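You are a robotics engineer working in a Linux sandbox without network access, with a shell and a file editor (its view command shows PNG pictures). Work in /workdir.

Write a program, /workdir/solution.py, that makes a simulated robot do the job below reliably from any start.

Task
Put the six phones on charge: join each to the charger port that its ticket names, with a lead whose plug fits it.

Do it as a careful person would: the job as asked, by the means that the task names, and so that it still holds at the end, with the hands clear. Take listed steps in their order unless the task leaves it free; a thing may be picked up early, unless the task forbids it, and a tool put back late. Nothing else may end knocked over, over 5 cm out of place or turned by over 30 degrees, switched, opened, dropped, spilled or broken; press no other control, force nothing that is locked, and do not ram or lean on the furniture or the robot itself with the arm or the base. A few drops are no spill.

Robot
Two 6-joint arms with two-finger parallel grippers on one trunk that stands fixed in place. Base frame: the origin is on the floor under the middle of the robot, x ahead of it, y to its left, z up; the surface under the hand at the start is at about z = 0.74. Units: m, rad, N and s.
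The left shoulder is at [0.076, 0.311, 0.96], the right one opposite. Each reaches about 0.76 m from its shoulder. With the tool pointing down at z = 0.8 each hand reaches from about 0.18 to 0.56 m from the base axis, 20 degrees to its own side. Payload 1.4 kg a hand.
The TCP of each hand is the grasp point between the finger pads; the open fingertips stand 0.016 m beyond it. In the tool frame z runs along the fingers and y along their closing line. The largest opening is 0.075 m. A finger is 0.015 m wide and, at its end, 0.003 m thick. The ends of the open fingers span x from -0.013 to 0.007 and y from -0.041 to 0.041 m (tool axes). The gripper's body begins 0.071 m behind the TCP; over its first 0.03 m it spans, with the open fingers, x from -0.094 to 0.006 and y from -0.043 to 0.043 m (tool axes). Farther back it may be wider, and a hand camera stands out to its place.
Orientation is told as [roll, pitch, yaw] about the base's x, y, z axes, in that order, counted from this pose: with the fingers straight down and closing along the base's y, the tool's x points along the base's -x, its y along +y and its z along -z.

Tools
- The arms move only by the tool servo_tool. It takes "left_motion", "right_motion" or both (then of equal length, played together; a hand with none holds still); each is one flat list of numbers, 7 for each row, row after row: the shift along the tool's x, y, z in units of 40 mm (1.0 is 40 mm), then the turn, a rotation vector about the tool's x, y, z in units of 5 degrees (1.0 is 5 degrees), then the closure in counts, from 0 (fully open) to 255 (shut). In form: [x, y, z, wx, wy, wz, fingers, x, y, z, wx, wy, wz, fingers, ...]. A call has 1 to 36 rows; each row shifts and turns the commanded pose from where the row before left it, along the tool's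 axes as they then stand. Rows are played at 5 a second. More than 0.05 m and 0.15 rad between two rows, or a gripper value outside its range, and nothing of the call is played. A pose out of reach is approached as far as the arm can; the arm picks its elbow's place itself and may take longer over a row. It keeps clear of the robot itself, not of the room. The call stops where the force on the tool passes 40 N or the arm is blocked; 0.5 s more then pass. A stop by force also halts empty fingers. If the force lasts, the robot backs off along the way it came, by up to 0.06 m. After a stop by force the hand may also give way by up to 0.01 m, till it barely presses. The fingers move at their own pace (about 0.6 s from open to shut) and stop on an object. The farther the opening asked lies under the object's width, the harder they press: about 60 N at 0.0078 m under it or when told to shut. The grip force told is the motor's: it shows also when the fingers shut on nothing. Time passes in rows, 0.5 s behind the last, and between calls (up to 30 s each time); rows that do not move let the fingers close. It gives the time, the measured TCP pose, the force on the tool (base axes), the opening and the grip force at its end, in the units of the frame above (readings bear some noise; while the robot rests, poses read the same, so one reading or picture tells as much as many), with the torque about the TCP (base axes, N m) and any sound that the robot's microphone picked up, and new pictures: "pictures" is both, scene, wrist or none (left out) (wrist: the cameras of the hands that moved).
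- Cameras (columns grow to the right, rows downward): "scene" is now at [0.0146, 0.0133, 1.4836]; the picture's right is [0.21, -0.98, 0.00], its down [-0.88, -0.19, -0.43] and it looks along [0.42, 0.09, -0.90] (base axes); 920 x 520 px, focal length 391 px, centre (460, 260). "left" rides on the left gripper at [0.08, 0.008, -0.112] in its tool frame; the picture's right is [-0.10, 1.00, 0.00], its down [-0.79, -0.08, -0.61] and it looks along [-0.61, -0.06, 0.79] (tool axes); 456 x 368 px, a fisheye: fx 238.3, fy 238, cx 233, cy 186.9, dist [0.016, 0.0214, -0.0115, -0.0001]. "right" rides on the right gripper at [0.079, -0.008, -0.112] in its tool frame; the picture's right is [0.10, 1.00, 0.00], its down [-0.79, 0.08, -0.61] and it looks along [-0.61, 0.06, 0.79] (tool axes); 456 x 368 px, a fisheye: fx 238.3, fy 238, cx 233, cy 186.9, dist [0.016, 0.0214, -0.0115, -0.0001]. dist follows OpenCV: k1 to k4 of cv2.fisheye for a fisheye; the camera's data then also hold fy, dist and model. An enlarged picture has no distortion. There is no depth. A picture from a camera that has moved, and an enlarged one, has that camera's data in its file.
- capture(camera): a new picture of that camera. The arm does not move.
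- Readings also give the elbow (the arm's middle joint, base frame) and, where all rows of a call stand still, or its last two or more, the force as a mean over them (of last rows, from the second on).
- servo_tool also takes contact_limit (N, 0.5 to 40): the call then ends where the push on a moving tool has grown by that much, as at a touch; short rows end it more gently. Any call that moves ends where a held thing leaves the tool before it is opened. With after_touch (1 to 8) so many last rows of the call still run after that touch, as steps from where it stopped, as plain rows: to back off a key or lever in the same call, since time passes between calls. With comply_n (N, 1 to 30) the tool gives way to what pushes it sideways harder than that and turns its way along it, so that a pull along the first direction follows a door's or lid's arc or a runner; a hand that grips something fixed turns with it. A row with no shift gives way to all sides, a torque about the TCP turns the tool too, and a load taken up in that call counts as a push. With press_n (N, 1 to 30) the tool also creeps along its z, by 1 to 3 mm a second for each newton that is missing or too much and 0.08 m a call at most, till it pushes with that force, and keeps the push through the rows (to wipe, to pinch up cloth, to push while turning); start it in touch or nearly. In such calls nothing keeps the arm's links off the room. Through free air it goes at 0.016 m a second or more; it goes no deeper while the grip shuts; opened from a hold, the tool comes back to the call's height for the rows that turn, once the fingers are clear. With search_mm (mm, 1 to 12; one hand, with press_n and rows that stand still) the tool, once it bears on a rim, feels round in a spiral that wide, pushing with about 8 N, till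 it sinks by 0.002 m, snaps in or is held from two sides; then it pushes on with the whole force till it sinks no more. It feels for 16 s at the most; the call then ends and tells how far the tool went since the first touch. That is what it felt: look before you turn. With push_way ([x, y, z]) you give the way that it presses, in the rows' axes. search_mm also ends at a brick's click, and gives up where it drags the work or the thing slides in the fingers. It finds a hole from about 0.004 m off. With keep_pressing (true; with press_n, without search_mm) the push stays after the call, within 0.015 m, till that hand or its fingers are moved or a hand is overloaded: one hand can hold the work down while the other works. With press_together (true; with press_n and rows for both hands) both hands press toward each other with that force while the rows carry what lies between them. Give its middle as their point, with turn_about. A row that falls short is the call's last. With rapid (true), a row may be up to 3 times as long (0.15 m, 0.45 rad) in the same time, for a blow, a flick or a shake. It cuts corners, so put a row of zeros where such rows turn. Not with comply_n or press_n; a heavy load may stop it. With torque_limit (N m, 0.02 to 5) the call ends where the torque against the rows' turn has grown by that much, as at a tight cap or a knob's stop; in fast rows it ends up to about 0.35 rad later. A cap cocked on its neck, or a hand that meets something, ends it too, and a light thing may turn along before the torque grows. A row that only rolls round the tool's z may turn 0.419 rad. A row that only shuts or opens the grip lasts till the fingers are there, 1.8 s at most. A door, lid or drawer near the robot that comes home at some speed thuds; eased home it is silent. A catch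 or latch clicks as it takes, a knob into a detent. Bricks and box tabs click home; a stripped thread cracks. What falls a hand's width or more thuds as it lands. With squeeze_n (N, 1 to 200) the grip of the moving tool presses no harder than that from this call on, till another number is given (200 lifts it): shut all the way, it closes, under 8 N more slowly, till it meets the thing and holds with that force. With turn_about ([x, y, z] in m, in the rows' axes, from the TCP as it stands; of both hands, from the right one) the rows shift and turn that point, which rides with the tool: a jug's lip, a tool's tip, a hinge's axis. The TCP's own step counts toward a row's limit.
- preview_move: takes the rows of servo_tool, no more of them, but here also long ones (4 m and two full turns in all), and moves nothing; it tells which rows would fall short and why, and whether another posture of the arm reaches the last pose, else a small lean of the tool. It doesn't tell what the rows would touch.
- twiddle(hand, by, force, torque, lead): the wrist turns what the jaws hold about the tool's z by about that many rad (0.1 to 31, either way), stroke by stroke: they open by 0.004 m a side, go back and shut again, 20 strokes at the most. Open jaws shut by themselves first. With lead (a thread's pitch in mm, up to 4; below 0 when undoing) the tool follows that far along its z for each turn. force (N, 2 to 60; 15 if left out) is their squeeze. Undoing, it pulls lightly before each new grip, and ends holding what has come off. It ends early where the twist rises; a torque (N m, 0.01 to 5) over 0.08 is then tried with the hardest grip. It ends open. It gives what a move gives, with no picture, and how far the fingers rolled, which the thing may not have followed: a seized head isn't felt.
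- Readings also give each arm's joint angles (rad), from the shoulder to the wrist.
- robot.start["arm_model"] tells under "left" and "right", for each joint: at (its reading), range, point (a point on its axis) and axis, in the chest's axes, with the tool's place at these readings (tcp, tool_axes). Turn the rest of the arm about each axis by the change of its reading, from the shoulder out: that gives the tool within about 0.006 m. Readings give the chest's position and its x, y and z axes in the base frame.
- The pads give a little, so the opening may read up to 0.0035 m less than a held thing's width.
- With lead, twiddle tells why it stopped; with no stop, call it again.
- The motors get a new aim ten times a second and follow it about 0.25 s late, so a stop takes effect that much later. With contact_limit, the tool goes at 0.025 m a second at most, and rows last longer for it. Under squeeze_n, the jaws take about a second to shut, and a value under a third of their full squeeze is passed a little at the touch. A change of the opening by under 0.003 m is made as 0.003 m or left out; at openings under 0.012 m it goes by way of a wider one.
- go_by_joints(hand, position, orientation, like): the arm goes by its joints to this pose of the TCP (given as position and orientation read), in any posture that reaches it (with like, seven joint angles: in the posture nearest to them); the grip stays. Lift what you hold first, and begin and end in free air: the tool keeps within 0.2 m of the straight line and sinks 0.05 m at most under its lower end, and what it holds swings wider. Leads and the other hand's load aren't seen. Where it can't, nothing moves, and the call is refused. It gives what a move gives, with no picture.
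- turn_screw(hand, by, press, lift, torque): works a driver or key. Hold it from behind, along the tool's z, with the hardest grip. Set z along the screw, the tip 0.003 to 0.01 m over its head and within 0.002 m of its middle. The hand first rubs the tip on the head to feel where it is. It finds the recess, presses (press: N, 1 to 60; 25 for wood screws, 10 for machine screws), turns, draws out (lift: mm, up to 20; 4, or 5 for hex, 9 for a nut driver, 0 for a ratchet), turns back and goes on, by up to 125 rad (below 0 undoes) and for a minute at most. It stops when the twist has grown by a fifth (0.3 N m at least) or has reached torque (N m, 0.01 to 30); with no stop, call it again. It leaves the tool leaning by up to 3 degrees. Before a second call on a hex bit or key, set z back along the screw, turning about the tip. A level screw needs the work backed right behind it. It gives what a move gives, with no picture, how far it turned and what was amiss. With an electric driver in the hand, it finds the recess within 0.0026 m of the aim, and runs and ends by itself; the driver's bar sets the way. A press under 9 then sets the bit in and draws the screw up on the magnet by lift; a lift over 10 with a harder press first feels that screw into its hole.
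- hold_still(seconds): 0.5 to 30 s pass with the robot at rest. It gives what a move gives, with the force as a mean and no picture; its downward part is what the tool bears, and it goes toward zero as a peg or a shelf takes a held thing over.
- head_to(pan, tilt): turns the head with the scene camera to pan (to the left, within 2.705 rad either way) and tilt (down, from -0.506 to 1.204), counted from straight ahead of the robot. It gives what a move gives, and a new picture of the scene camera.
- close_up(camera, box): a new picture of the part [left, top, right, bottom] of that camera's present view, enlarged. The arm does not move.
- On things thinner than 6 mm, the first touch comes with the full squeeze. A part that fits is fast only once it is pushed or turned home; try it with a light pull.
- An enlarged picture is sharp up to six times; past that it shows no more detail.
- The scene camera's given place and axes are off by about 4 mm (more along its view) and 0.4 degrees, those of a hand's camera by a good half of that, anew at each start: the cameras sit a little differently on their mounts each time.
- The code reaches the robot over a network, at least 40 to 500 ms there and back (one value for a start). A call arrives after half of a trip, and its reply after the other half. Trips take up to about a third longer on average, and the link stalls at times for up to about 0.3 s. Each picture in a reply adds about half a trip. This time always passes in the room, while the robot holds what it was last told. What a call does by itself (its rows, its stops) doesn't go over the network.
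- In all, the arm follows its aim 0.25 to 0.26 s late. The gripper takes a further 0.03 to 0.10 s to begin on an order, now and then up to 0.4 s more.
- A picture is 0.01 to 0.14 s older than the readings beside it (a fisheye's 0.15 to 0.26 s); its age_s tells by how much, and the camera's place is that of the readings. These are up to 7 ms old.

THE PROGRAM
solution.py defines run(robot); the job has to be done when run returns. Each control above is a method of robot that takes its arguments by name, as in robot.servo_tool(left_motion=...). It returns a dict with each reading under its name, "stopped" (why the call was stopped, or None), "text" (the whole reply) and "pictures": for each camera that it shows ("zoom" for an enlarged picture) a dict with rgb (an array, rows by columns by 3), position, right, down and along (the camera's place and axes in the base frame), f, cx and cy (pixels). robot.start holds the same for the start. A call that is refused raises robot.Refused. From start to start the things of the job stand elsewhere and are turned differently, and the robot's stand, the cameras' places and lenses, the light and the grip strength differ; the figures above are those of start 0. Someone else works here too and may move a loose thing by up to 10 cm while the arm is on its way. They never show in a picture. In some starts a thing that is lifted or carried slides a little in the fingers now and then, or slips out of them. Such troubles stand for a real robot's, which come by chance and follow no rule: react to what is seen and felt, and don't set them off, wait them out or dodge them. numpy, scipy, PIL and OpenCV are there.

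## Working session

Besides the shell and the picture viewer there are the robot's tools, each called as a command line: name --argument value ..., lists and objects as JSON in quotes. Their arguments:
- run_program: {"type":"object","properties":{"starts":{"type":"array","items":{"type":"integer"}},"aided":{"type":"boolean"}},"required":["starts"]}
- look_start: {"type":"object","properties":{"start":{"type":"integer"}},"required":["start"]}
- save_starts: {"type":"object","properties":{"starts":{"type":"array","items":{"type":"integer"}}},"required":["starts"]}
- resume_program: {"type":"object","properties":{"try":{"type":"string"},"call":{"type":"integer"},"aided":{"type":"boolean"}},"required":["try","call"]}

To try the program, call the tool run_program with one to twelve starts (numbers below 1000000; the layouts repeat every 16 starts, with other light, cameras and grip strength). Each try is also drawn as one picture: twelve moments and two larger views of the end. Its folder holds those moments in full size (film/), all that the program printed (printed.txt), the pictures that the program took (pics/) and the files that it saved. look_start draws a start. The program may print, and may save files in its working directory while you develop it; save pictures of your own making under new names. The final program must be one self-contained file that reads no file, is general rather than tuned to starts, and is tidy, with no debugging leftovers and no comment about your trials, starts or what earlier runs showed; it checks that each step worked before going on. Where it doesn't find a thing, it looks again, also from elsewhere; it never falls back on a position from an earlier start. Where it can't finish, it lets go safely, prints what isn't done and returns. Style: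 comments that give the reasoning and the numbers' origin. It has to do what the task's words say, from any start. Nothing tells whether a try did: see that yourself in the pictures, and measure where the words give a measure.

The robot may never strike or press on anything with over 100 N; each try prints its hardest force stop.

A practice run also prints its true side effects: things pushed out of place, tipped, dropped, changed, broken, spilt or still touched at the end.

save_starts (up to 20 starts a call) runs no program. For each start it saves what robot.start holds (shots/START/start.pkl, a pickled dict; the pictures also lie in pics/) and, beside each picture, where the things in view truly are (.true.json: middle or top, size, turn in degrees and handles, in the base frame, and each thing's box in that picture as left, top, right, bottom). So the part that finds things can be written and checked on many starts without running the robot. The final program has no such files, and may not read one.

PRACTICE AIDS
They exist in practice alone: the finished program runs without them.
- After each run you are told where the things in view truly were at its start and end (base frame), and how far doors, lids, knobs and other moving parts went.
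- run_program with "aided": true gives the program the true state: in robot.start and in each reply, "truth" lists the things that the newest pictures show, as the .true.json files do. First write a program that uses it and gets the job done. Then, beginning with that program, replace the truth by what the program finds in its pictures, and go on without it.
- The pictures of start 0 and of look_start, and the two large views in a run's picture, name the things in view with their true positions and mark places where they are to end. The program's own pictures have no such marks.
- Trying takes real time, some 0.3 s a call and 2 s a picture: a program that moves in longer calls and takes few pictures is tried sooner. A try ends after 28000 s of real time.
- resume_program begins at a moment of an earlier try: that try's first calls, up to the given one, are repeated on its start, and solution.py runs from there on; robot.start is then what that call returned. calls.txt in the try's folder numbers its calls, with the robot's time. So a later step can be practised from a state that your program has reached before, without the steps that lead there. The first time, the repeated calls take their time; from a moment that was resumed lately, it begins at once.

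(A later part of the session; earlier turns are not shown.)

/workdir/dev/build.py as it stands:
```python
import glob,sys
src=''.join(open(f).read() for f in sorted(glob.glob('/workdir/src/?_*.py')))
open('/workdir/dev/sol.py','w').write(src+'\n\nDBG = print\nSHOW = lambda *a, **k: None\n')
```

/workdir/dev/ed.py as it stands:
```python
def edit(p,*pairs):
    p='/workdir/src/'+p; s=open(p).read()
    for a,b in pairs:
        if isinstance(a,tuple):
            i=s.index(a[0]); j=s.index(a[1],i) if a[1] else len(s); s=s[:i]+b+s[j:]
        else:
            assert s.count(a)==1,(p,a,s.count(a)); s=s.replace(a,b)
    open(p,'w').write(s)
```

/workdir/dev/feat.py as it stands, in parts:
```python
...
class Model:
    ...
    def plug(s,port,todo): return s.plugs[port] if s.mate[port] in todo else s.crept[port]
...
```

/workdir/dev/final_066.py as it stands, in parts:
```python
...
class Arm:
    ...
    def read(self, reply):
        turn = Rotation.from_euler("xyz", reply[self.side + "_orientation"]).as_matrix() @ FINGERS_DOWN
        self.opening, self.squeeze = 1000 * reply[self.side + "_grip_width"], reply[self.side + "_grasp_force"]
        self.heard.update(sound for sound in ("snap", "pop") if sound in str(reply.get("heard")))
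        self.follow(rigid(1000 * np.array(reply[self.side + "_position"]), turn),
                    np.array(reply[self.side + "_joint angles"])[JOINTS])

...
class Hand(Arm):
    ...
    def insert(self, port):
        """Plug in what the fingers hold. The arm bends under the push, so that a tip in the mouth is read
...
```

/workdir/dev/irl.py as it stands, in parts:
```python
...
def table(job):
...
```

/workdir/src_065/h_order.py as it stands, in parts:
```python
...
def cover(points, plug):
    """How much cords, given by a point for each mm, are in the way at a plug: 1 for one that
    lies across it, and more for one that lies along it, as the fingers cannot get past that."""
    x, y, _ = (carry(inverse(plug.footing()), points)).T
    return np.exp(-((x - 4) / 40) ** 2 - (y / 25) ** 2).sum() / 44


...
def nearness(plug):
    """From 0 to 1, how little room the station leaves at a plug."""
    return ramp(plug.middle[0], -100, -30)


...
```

```bash
cd /workdir && sed -n 1420,1960p dev/final_066.py
```

```text
        """Press with the held plug's tip."""
        point = carry(inverse(self.pose) @ self.held(), self.plug.shape.tip * X)
        return self.press(goal, point, forces, towards)

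    def scrub(self, port, half_width, top):
        """Rub the tip up the face in a zigzag under a light push, till it is read at a height. It is
        tapered, so that it drops into the mouth where it passes within a millimetre, and then stays there."""
        forward, sideways, upwards, high = RUB, {1: 0.8, -1: -0.8}, 0.0, 0
        for count, z in enumerate(np.arange(-2.6, top + 3, 0.6)):
            side = (-1) ** count
            y, force = side * half_width, np.array([forward, sideways[side], upwards])
            forces = force + np.outer((0, 0, 0.5, 1, 1, 0.5, 0), JAB * X)
            if not self.lean(self.at_port(port, 0.5, y, z), forces, self.at_port(port, 0.5, y, z + 1.5)):
                return
            tip = self.tip(port)
            # The forces make up for the tip's friction and for what the joints' lag is off by.
            sideways[side] = np.clip(sideways[side] + 0.15 * (y - tip[1]), -2.5, 2.5)
            upwards = np.clip(upwards + 0.15 * (z - tip[2]), -2.5, 2.5)
            forward = min(forward + 0.8 * (tip[0] < -1), 2 * RUB)
            high += tip[2] > top and z > top - 1
            if tip[0] > 4.5 or high == 2:
                return

    def push(self, port, depth, force, rock=0):
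        """Push along a port, or pull, and ease off again, all in one call: a pause under load counts as blocked.
        Meanwhile the plug may be rocked about the mouth by some degrees, which frees a tip that is wedged."""
        phases = np.pad(np.arange(16 if rock else 1) * np.pi / 4, (7, 3))
        shares = np.r_[np.linspace(1 / 6, 1, 7), np.ones(len(phases) - 10), 0.7, 0.35, 0.05]
        turns = rock * DEG * (np.outer(-np.sin(phases), Y) + np.outer(np.sin(phases / 2) / 2, Z))
        goals = [swung(self.at_port(port, depth), port.place, motion(np.r_[0, 0, 0, turn])) for turn in turns]
        self.lean(goals, np.outer(force * shares, X))

    def drive_home(self, port, rocks):
        """Push till the port's catch snaps, which is the proof that the plug is fast, or till it
        shows that the tip is not in the mouth. Returns whether it snapped."""
        self.heard["snap"] = 0
        for count, rock in enumerate(rocks):
            if np.abs(self.tip(port)[1:]).max() > 8:  # it has slid off; a tip in the mouth is read within 6.5 mm
                break
            self.push(port, self.plug.shape.tip - 2, HOME + count, rock)
            if self.heard["snap"] or self.tip(port)[0] < 3.5:
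                break
        return bool(self.heard["snap"])

    def back_out(self, port):
        """Draw the tip straight out: rising with it still in would lift a phone out of its cradle."""
        for pull in (3, 6, 10, 15):
            if self.tip(port)[0] > 3.5:
                self.push(port, -2, -pull, 3)
        self.move(self.at_port(port, -15, 0, -1), speed=8)

    def present(self, port):
        """Hold the plug up short of its port, and check that it sits so that the hand can take it home."""
        shape = self.plug.shape
        y = self.sign * max(self.sign * port.place[1], -30)  # the far ports are at the end of the arm's reach
        self.move(hand_pose((-105, y, CARRY), 0, 15 * DEG))
        self.jump(self.command)
        if self.on_its_side():
            raise Setback(f"the {self.plug} is on its side or has slipped")
        self.measure(AFTER_CARRYING)
        home = self.at_port(port, shape.tip)
        top = CHARGER_TOP if port in self.station.charger else PHONE_TOP
        face = lattice(0, np.arange(-40, 41) + port.place[1], top)
        face = np.vstack([face] + [self.station.plug_in(other) for other in self.station.filled()])
        # Tilted or rolled by more than this, the hand has its camera or its body down among the cords.
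        tilt, roll = np.arcsin([home[0, 2], home[2, 1]]) / DEG
        if not (self.plug.quality > 0.3 and 15 < tilt < 48 and abs(roll) < 58
                and self.reaches(home, 0.3) and clearance(home, self.opening, face) > 0):
            raise Setback(f"the {self.plug} sits badly in the fingers")

    def insert(self, port):
        """Plug in what the fingers hold. The arm bends under the push, so that a tip in the mouth is read
        a little above it; each further attempt rubs a wider band, and up to another height."""
        usual = {"wide": 0.5, "small": 0.7, "pin": 1.5}[port.kind]
        for attempt, top in enumerate(usual + np.array([0, 1.3, -0.5])):
            self.present(port)
            self.move(self.at_port(port, -35, 0, 15), self.at_port(port, -12, 0, 0))
            self.sight(port, 230)
            self.move(self.at_port(port, -4, 1.5 * self.sign, -2.5), speed=6)
            seen = self.sight(port, 70)
            self.move(self.at_port(port, -1, 0, -3), hold=0)
            self.scrub(port, 2.5 + 0.4 * attempt, top)
            if self.drive_home(port, (0, 3, 5, 7)):
                port.colour = self.plug.colour
                self.let_go()
                return
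            self.back_out(port)
            if not seen and port in self.station.phones:  # a phone that rides on its cradle's posts is shoved back in
                self.move(self.at_port(port, -20, 8, 7), speed=8)
                self.lean(self.at_port(port, 0, 8, 7), np.outer((1, 2, 3, 4, 5, 5, 3, 0), X))
                self.move(self.at_port(port, -20, 8, 7), speed=8)
        raise Setback(f"the {self.plug} does not go into {port.name}")

    def put_down(self, places, turns=(0, -30, 30), run_up=0):
        """Lay the held plug on the mat, at the first place and with the first turn that are within reach.
        A run-up along its heading makes its cord trail straight, so that it doesn't swing the plug round again.
        A plug that is on its side is leant over till it falls flat, to the left and the right by turns."""
        self.leaning *= -1
        lean = self.on_its_side() * self.leaning
        back = rigid(-25 * X * (self.held()[0, 3] > -25)) @ self.pose  # it may stick in a port
        way = [back, raised(back, 18)] * bool(self.held()[2, 3] > 12)
        for place, angle in product(places, turns) if way else ():
            footing = place @ rigid((2 + 3 * abs(lean)) * Z) @ turned(Z, angle * DEG)
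            goal = grasp_pose(footing @ turned(X, 30 * DEG * lean))
            behind = rigid(-run_up * footing[:3, 0]) @ goal
            if self.can_grasp(goal) and self.can_grasp(behind):
                way = [back, raised(back, CARRY), raised(behind, CARRY), raised(behind, 35), raised(goal, 35), goal]
                break
        try:
            if way:
                self.move(*way, speed=20)
        except Setback:  # the lead is snagged and doesn't reach that far
            self.move(raised(self.pose, 18), hold=0)
        self.let_go()

    def let_go(self):
        """Open no wider than needed, as the cradles' posts stand close by, and rise along the pads."""
        self.plug = None
        self.press(self.pose, FINGERTIP, [0 * X])
        self.grip(self.opening + 6)
        up = np.cross(np.cross(self.pose[:3, 1], Z), self.pose[:3, 1])
        self.move(rigid(30 * up / np.linalg.norm(up) - 5 * X) @ self.pose, speed=10, hold=0)

    def withdraw(self):
        """Get clear with empty fingers, from wherever the hand is."""
        self.plug = None
        if self.squeeze > 1:
            self.grip(self.opening + 6)
        self.play([rigid(Z * max(0, CLEAR - self.pose[2, 3]) - 10 * X) @ self.command], hold=0)
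        self.grip(40)  # wide enough to drop a cord that clings
        self.park()


# ---------------------------------------------------------------- the order of the steps

LEG = 235.0  # a lead between two ports forms a V with legs of this length, from 40 mm before each port
LOOP = 60.0  # and they are shorter by this much where its ends have changed sides, which throws a loop


def leg(port, bend_y, length):
    """Points about 1 mm apart along a cord that hangs from a port and runs to a bend on the mat."""
    out, aside = port.place - 40 * X, bend_y - port.place[1]
    bend = out + (-np.sqrt(max(length ** 2 - aside ** 2, 0)), aside, 0)
    return np.vstack([np.linspace(port.place, out, 40), np.linspace(out, bend, int(length))])


def cover(points, plug):
    """How much cords, given by a point for each mm, are in the way at a plug: 1 for one that
    lies across it, and more for one that lies along it, as the fingers cannot get past that."""
    x, y, _ = (carry(inverse(plug.footing()), points)).T
    return np.exp(-((x - 4) / 40) ** 2 - (y / 25) ** 2).sum() / 44


def crept(plug, mate, port):
    """A plug as it will lie once its lead's other plug is in a port. Carried across their cord, that one
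    throws a loop, which pushes the plug forward by up to 30 mm and turns it by up to 65 degrees."""
    (_, side, _), (ahead, across, _) = carry(inverse(plug.footing()), [mate.middle, port.place])
    share = ramp(ahead, 20, 125) * (side * across < 0)
    pose = swung(plug.pose, plug.middle, turned(Z, np.sign(side) * share * 65 * DEG))
    return Plug(plug.colour, plug.kind, rigid(30 * share * plug.pose[:3, 0]) @ pose)


def nearness(plug):
    """From 0 to 1, how little room the station leaves at a plug."""
    return ramp(plug.middle[0], -100, -30)


class Order:
    """Weighs all orders of the steps that are left. The ports make the leads cross, so that each
    is laid over others; what counts is that no plug gets buried and the cords don't get plaited."""

    def __init__(self, table, leads, looped, plugs):
        self.table, self.leads, self.looped, self.plugs = table, leads, looped, plugs
        solids = {port: table.station.plug_in(port) for port in plugs}
        self.above = {port: {other for other in plugs if other is not port
                             and clearance(plug.grasp(), plug.shape.width + SPARE, solids[other]) < 3}
                      for port, plug in plugs.items()}
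        self.mates = {port: mate for port, mate in permutations(plugs, 2) if plugs[port].colour == plugs[mate].colour}
        self.crept = {port: crept(plugs[port], plugs[mate], mate) for port, mate in self.mates.items()}
        self.sweeps = {port: table.sweep(plug, port.place) for port, plug in plugs.items()}
        self.effect, self.least = cache(self.effect), cache(self.least)

    def course(self, colour, loose):
        """Where a lead will lie when all but its loose ends are in. With one end in, the cord
        runs straight back from the port, as far as the other plug lets its bend come along."""
        ends = self.leads[colour]
        if all((port in loose) == (port in self.plugs) for port in ends):
            return self.table.cords[colour]
        if loose:
            (free,), (fast,) = loose, set(ends) - loose
            y = self.plugs[free].middle[1]
            return leg(fast, y + np.clip(fast.place[1] - y, -150, 150), LEG)
        middle = np.mean([port.place[1] for port in ends])
        return np.vstack([leg(port, middle, LEG - LOOP * self.looped[colour]) for port in ends])

    def drag(self, colour, loose, line, swept):
        """How much a lead's loose plugs are dragged where it lies on a cord that is swept along. 60 mm count 1."""
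        carried = swept / 60 * self.table.shows(colour, line) / 2.5  # a cord is 2.5 points wide
        return sum(min(carried @ ramp(np.linalg.norm(line - self.plugs[end].middle, axis=1), 280, 60), 2.5)
                   for end in loose)

    def effect(self, colour, loose, port, plug):
        """How much a lead with these ends loose covers a port's plug, and what else speaks against taking that."""
        points, (line, swept) = self.course(colour, loose), self.sweeps[port]
        if colour == plug.colour:  # the loop of its own cord is shed least easily
            return (0, 0) if points is self.table.cords[colour] else (0, 12 * cover(points, plug) + 1.4 * nearness(plug))
        harm = self.drag(colour, loose, line, swept)
        if plug is self.plugs[port] and port in self.mates:  # on a long way it takes the lead's other leg along
            way = abs(plug.middle[1] - port.place[1])
            harm += 0.7 * self.drag(colour, loose, self.sweeps[self.mates[port]][0], 60 * ramp(way, 100, 250))
        # Swept against a lead that is fast, the cord hooks round it, and then drags it by its loose end.
        apart = cdist(line[:, :2], points[:, :2]).min(1, initial=np.inf)
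        hooked = min(swept / 60 @ np.exp(-(apart / 12) ** 2) / 11, 2.5)
        return cover(points, plug), harm + (0.3 * hooked, 0.9 * hooked + 0.1, 0)[len(loose)]

    def trouble(self, port, todo):
        """Plugs near the station count most, as there is least room, and none at all under another plug."""
        plug = self.crept[port] if port in self.mates and self.mates[port] not in todo else self.plugs[port]
        effects = [self.effect(colour, todo & set(ends), port, plug) for colour, ends in self.leads.items()]
        covered, harm = np.sum(effects, 0)
        return covered * (1 + covered) / 2 * (1 + nearness(plug)) + harm + 10 * bool(self.above[port] - todo)

    def least(self, todo):
        return min((self.trouble(port, todo) + self.least(todo - {port}) for port in todo), default=0)

    def cost(self, steps):
        return sum(self.trouble(port, frozenset(steps[k:])) for k, port in enumerate(steps))

    def best(self, beginnings):
        """The best order that begins with one of these ports. Of equal ones, that which puts its trouble off."""
        steps, todo = [], frozenset(self.plugs)
        while todo:
            steps.append(min(todo if steps else beginnings,
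                             key=lambda port: 1.01 * self.trouble(port, todo) + self.least(todo - {port})))
            todo -= {steps[-1]}
        return steps


# ---------------------------------------------------------------- the job

MAT_SPOTS = [(-125, 215, 0), (-125, -215, 0), (-310, 200, 0), (-310, -200, 0)]  # four enlarged pictures show the mat
TRIES = 30  # for each port


def trailed(chain, shifts):
    """Where a limp chain of points comes to lie when its first one is moved, for each of the shifts."""
    chains, lengths = np.tile(chain, (len(shifts), 1, 1)), np.linalg.norm(np.diff(chain, axis=0), axis=1)
    for _ in range(10):
        chains[:, 0] += shifts / 10
        for k, length in enumerate(lengths):
            link = chains[:, k + 1] - chains[:, k]
            chains[:, k + 1] = chains[:, k] + link * length / (np.linalg.norm(link, axis=1, keepdims=True) + 1e-9)
    return chains


class Job:
    def __init__(self, robot):
        self.mishaps = Setback, robot.Refused
        self.head = Head(robot)
        self.hands = [Hand(robot, side) for side in ("left", "right")]
        self.table = None
        self.leads = {}         # colour: the two ports that it is to join
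        self.looped = {}        # colour: whether its ends have to change sides for that
< truncated lines 264-283 >
..., found[phone.kind]):
                    if np.linalg.norm(plug.middle - wide.middle) > 15:
                        way = (plug.middle[1] - phone.place[1]) ** 2 + (wide.middle[1] - port.place[1]) ** 2
                        if way / 3000 ** 2 - plug.quality < cost[i, j]:
                            cost[i, j] = way / 3000 ** 2 - plug.quality
                            sides[i, j] = (plug.middle - wide.middle)[1] * (phone.place - port.place)[1]
        leads, jobs = linear_sum_assignment(cost)
        self.leads = {list(COLOURS)[i]: self.head.jobs[j] for i, j in zip(leads, jobs)}
        self.looped = {list(COLOURS)[i]: sides[i, j] < 0 for i, j in zip(leads, jobs)}
        return cost[leads, jobs].max() < -0.8

    def check_ports(self):
        """Note which plugs are still in their ports. A plug pops as its catch lets go, so that each
        pop which no empty port accounts for makes suspects of those that aren't seen to be straight and home."""
        pops = sum(hand.heard.pop("pop", 0) for hand in self.hands)
        doubts, finished = {}, all(port.colour for ports in self.leads.values() for port in ports)
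        for port, colour in self.snapped.items():
            plug = self.table.at_port(port, colour)
            if self.table.gapes(port):
                port.colour, pops = None, pops - bool(port.colour)
            elif plug.quality > 0.6:
                port.colour = colour
                # A plug that is home is seen to within half a millimetre and 3 degrees, which is asked of all
                # in the end. One that a springy cord keeps askew is not pushed home over and over.
                doubts[port] = max(-plug.pose[0, 3], abs(heading(plug.pose)) / (7 * DEG))
                limit = (0.55 if finished else 1) + 0.4 * self.nudges[port, finished]
                if doubts[port] > limit and port not in self.suspects:
                    self.nudges[port, finished] += 1
                    self.suspects.append(port)
            else:  # another cord may cover it, and a black plug hardly shows before a dark cradle
                doubts[port] = 0.6
        if pops > 0:
            self.suspects = sorted((port for port in doubts if doubts[port] > 0.5), key=doubts.get)
        self.suspects = [port for port in dict.fromkeys(self.suspects) if port.colour and self.tries[port] < TRIES]

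    @contextmanager
    def noting(self, place):
        """Remember where the fingers got nothing, so that the next try is made in another way."""
        try:
            yield
        except Setback:
            self.letdowns.append(place)
            raise

    def letdowns_at(self, place):
        return sum(np.linalg.norm(place - other) < 12 for other in self.letdowns)

    def loose_plugs(self, table):
        """For each empty port the best sighting of its plug."""
        plugs = {}
        for colour, ports in self.leads.items():
            taken = []
            for port in sorted(ports, key=lambda port: port.kind != "wide"):  # a wide plug passes for any other
                seen = [plug for plug in ([] if port.colour else table.sightings(colour, port.kind))
                        if all(np.linalg.norm(plug.middle - other.middle) > 15 for other in taken)]
                for plug in seen:
                    plug.quality -= 0.12 * self.letdowns_at(plug.middle)
                if seen:
                    plugs[port] = max(seen, key=lambda plug: plug.quality)
                    taken.append(plugs[port])
        return plugs

    def look_again(self, plug, port):
        """Look for a port's plug with the hands' cameras, which see past other cords and in another light."""
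        seen = [plug] if plug else []
        for hand in sorted(self.hands, key=lambda hand: -hand.sign * port.place[1]):
            if all(plug.quality < 1 for plug in seen):
                self.busy = hand
                plugs = self.loose_plugs(Table(hand.overlook(), self.head.station))
                seen += [plugs[port]] if port in plugs else []
        if not seen:
            self.tries[port] += 5  # looking changes nothing on the mat
            raise Setback("its plug was not found")
        return max(seen, key=lambda plug: plug.quality)

    def next_port(self, plugs):
        """Keep to the plan, unless the leads have come to lie so that another one is clearly better."""
        turn = min(self.tries[port] // 6 for port in plugs)  # after six tries the others go first
        due = [port for port in plugs if self.tries[port] // 6 == turn]
        order = Order(self.table, self.leads, self.looped, plugs)
        kept, best = [port for port in self.plan if port in plugs], order.best(due)
        if len(kept) < len(best) or kept[0] not in due or order.cost(kept) > order.cost(best) + 2:
            self.plan = kept = best
        return kept[0]

    def approach(self, plug, clutter, askew, leeway):
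        """Where the fingers can land clear of everything, how far they then have to slide the plug back to shed
        the cords that lie across its nose, and the room that they have. A mm of room is worth `leeway` mm of way."""
        opening, solids = plug.shape.width + SPARE, self.head.station.obstacles()
        # Close to the station they take it farther back, at a flatter angle, and more squarely to the face.
        for back, flatter, squarer in ((0, 0, 0), (2, 5, 0), (4, 10, 0), (5, 10, 12)):
            skew = np.clip(-heading(plug.pose) / DEG, -max(squarer, askew), max(squarer, askew))
            plug.hold = rigid(-back * X) @ turned(Z, skew * DEG) @ turned(Y, (askew / 3 - flatter) * DEG)
            if clearance(plug.grasp(), opening - 4, solids) > 1:
                break
        options = []
        for landing in range(-42, 22, 3):
            tool = plug.grasp(landing)
            firm = min(clearance(pose, opening - 4, solids) for pose in (tool, plug.grasp()))
            room = min(clearance(tool, opening, clutter), 7) if firm > 1 else firm - 10
            options.append((room - abs(landing) / leeway, landing, room))
        _, landing, room = max(options)
        nose = GRIP_AT * plug.shape.length + plug.shape.tip + 8
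        x, y, _ = carry(inverse(plug.footing()), clutter).T
        across = x[(x > landing) & (x < nose) & (np.abs(y) < plug.shape.width / 2 + 3)]
        return landing, nose - across.min(initial=nose), room

    def tow(self, plug, cord, clutter, dangle):
        """Draw a plug that is hemmed in back by its cord, to where there is room for the fingers. They take
        the nearest free stretch of the cord and go a way that stays clear of the others."""
        solids = self.head.station.obstacles()
        clutter = clutter[np.linalg.norm(clutter - plug.middle, axis=1) < 320]

        def room(place, opening):
            firm = clearance(grasp_pose(place), opening, solids)
            return min(clearance(grasp_pose(place), opening, clutter), 5) if firm > 2 else -np.inf

        def outcome(tail, front):
            """What the plug's new place is worth: the fingers should have room,
            and the plug should face the station and stay well ahead of the robot's body."""
            yaw = np.arctan2(*(front - tail)[1::-1])
            place = rigid(front + GRIP_AT * (tail - front)) @ turned(Z, yaw)
            free = np.mean([room(place @ rigid(aside * Y), plug.shape.width + SPARE) for aside in (-6, 0, 6)])
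            return 1.5 * max(free, -8) - max(abs(yaw) / DEG - 45, 0) / 5 - max(-170 - place[0, 3], 0) / 3

        body, options = carry(plug.footing(), np.outer((GRIP_AT - 1, GRIP_AT), plug.shape.length * X)), []
        for count, facing in product(range(2, len(cord)), (0, np.pi)):
            start = cord[count] @ turned(Z, facing)
            taking = room(start, CORD + SPARE) - 3 * self.letdowns_at(start[:3, 3])
            if taking < -1.5 or not any(hand.can_grasp(grasp_pose(start)) for hand in self.hands):
                continue
            # Next to the plug the cord is too stiff to be drawn sideways.
            pulls = [pull for pull in product(range(-125, 126, 25), (45, 80)) if abs(pull[0]) <= 10 + 10 * count]
            shifts = np.array([-length * (cord[count] @ turned(Z, angle * DEG))[:3, 0] for angle, length in pulls])
            chains = trailed(np.vstack([[place[:3, 3] for place in cord[count:1:-3]], body]), shifts)
            for (angle, length), shift, chain in zip(pulls, shifts, chains):
                way = [rigid(shift * part) @ start for part in (0, 0.3, 0.6, 1)]
                passing = np.mean([room(place, CORD + SPARE) for place in way[1:]])
                overruns = any(np.linalg.norm(place[:3, 3] - plug.middle) < 20 for place in way[1:])
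                effort = count / 3 + abs(angle) / 25 + length / 30 + facing + 20 * overruns
                options.append((2 * taking + passing + outcome(*chain[-2:]) - effort, way, shift))
        for worth, way, shift in sorted(options, key=lambda option: -option[0])[:150]:
            for hand in sorted(self.hands, key=lambda hand: -hand.sign * way[0][1, 3]):
                if worth > -np.inf and all(hand.can_grasp(grasp_pose(place)) for place in way):
                    self.busy = hand
                    with self.noting(way[0][:3, 3]):
                        hand.tow(way[0], shift, dangle)
                    return True
        return False

    def choose_grasp(self, plug, port, clutter):
        """A wrist cannot roll all the way round. So a plug that points away is taken askew, for the pads to turn it
        into line, or else from its nose. Returns the plug as it is to be taken, the approach and the hands that can."""
        # Ploughing up to a plug may push it away by its own cord, so some of the later tries come straight down on it.
        options, leeway = [], 1 if self.tries[port] > 3 and self.tries[port] % 2 == 0 else 15
        for cost, way, askew in ((0, plug, 0), (1, plug, 15), (2, plug, 28), (6, plug.about_face(), 0)):
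            taken = copy(way)
            landing, slide, room = self.approach(taken, clutter, askew, leeway)
            hands = [hand for hand in self.hands
                     if all(hand.can_grasp(taken.grasp(ahead)) for ahead in (landing, 0, -slide))]
            cost += 3 * (not any(hand.can_serve(port) for hand in hands)) + 10 * (not hands)
            options.append((cost, taken, (landing, slide, room), hands))
            if cost == 0:
                break
        return min(options, key=lambda option: option[0])[1:]

    def connect(self, plug, port):
        """Plug in a plug, or else bring it into a better place for the next try."""
        if not plug or plug.quality < 1 and port in self.reasons:
            plug = self.look_again(plug, port)
        cord = self.table.cord_behind(plug)
        clutter = self.table.clutter(plug, cord)
        taken, (landing, slide, room), hands = self.choose_grasp(plug, port, clutter)
        from_nose = taken.pose[:3, 0] @ plug.pose[:3, 0] < 0
        # A plug that is hemmed in is towed on two tries out of three, one that points away on one.
        barred, tries = not hands or room < -8, self.tries[port]
        hemmed_in = room < -0.5 or self.letdowns_at(plug.middle)
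        averted = from_nose or abs(heading(plug.pose)) > 80 * DEG and not any(hand.can_serve(port) for hand in hands)
        stuck = tries > 6 and tries % 3 == 1  # whatever keeps going wrong, the lead is then laid anew
        if barred or stuck or (tries % 3 if hemmed_in else averted and tries % 3 == 0):
            if self.tow(plug, cord, clutter, dangle=stuck):
                return
        with self.noting(plug.middle):
            if barred:
                raise Setback(f"neither the {plug} nor its cord can be reached")
            side = (plug.middle[1] + port.place[1]) * (-1) ** max(tries - 4, 0)  # later on the hands take turns
            self.busy = max(hands, key=lambda hand: (hand.can_serve(port), hand.sign * side))
            self.busy.pick(taken, landing, slide, wary=tries < 15)
        if from_nose:
            turns = np.copysign(np.arange(140, 90, -10), heading(taken.pose))  # as far as the wrist goes
            self.busy.put_down(self.table.clear_places(plug.colour, plug.middle, plug.middle), turns, run_up=-60)
        elif not self.busy.can_serve(port) or plug.kind == "pin" and taken.hold[0, 3] < -3:
            # It is laid out for the other hand, or for a better hold: a slim plug held by its tail tips under the push.
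            self.busy.put_down(self.table.clear_places(plug.colour, plug.middle, port.place))
        else:
            self.busy.insert(port)
            self.snapped[port] = port.colour

    def reseat(self, plug, port):
        self.busy = max(self.hands, key=lambda hand: (hand.can_serve(port), hand.sign * port.place[1]))
        if self.busy.reseat(plug, port):
            self.suspects.clear()

    def attempt(self, step, plug, port):
        """Run one step, and leave the hand empty and parked whatever comes of it."""
        self.tries[port] += 1
        self.busy = None
        try:
            step(plug, port)
        except self.mishaps as setback:
            self.reasons[port] = setback
            if self.busy and self.busy.plug and not port.colour:
                with suppress(*self.mishaps):
                    self.busy.put_down(self.table.clear_places(self.busy.plug.colour, self.busy.origin, port.place))
        if self.busy:
            self.busy.withdraw()

    def prepare(self):
        for hand in self.hands:
            hand.park()
        if not any(self.head.survey() and self.share_out() for _ in range(3)):
            raise Setback("the charger, six phones and their leads were not all found")
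        for hand in self.hands:
            try:
                hand.calibrate(self.head)
            finally:
                hand.withdraw()

    def work(self):
        while True:
            self.look()
            self.check_ports()
            if self.suspects:
                port = self.suspects.pop()
                self.attempt(self.reseat, self.table.at_port(port, port.colour), port)
                continue
            empty = [port for ports in self.leads.values() for port in ports
                     if not port.colour and self.tries[port] < TRIES]
            if not empty:
                return
            plugs = {port: plug for port, plug in self.loose_plugs(self.table).items() if port in empty}
            port = self.next_port(plugs) if plugs else empty[0]
            self.attempt(self.connect, plugs.get(port), port)


def run(robot):
    job = Job(robot)
    try:
        job.prepare()
        job.work()
    except job.mishaps as setback:
        print("Not done:", setback)
    for phone, port in job.head.jobs:
        reasons = [str(job.reasons.get(end, "no plug went in")) for end in (phone, port) if not end.colour]
        if reasons:
            print(f"Not done: {phone.name} is not joined to {port.name} ({'; '.join(reasons)}).")
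```

```bash
cd /workdir && cat > /tmp/e.py <<'EOF'
import sys; sys.path.insert(0,'dev')
from ed import edit
edit('h_order.py',("""        if colour == plug.colour:  # the loop of its own cord is shed least easily
            return (0, 0) if points is self.table.cords[colour] else (0, 12 * cover(points, plug) + 1.4 * nearness(plug))
""","""        if colour == plug.colour:  # the loop of its own cord is shed least easily
            laid_anew = points is not self.table.cords[colour]
            return 0, laid_anew * (12 * cover(points, plug) + 1.4 * nearness(plug))
"""))
EOF
python3 /tmp/e.py && python3 dev/build.py && python3 dev/final.py solution.py && cp solution.py dev/final_066.py && python3 -c "import ast;ast.parse(open('solution.py').read())" && sed -n 1150,1160p solution.py && sed -n 1680,1706p solution.py
```

```text
1959 lines

class Hand(Arm):
    """An arm at work: picks a plug off the mat, keeps track of how it sits, and plugs it in."""

    def __init__(self, robot, side):
        super().__init__(robot, side)
        self.station = None
        self.eye = None      # where the head camera is
        self.mat = None      # the mat's colour in this hand's camera
        self.plug = None     # what the fingers hold, its pose in the camera's frame
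        self.grasped = None  # that pose as it was at the grasp
        self.hands = [Hand(robot, side) for side in ("left", "right")]
        self.table = None
        self.leads = {}         # colour: the two ports that it is to join
        self.looped = {}        # colour: whether its ends have to change sides for that
        self.plan = []          # the ports in the order in which they are to be filled
        self.tries = Counter()  # by port
        self.reasons = {}       # port: what last went wrong with it
        self.letdowns = []      # places at which a plug or a cord could not be taken
        self.snapped = {}       # port: the colour of the plug that was heard to go home in it
        self.suspects = []      # ports whose plugs may have come loose
        self.nudges = Counter()  # how often a port's plug was seen askew, before and after the last one went in
        self.busy = None        # the hand that is not parked

    def look(self):
        self.table = Table([self.head.zoom(spot, 460) for spot in MAT_SPOTS], self.head.station)

    def share_out(self):
        """Give each phone a lead that fits it, so that the leads have the least way to go."""
        self.look()
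        cost, sides = np.zeros((2, len(COLOURS), len(self.head.jobs)))
        for i, colour in enumerate(COLOURS):
            found = {kind: self.table.sightings(colour, kind) for kind in SHAPES}
            for j, (phone, port) in enumerate(self.head.jobs):
                for wide, plug in product(found["wide"][:1], found[phone.kind]):
                    if np.linalg.norm(plug.middle - wide.middle) > 15:
                        way = (plug.middle[1] - phone.place[1]) ** 2 + (wide.middle[1] - port.place[1]) ** 2
                        if way / 3000 ** 2 - plug.quality < cost[i, j]:
```

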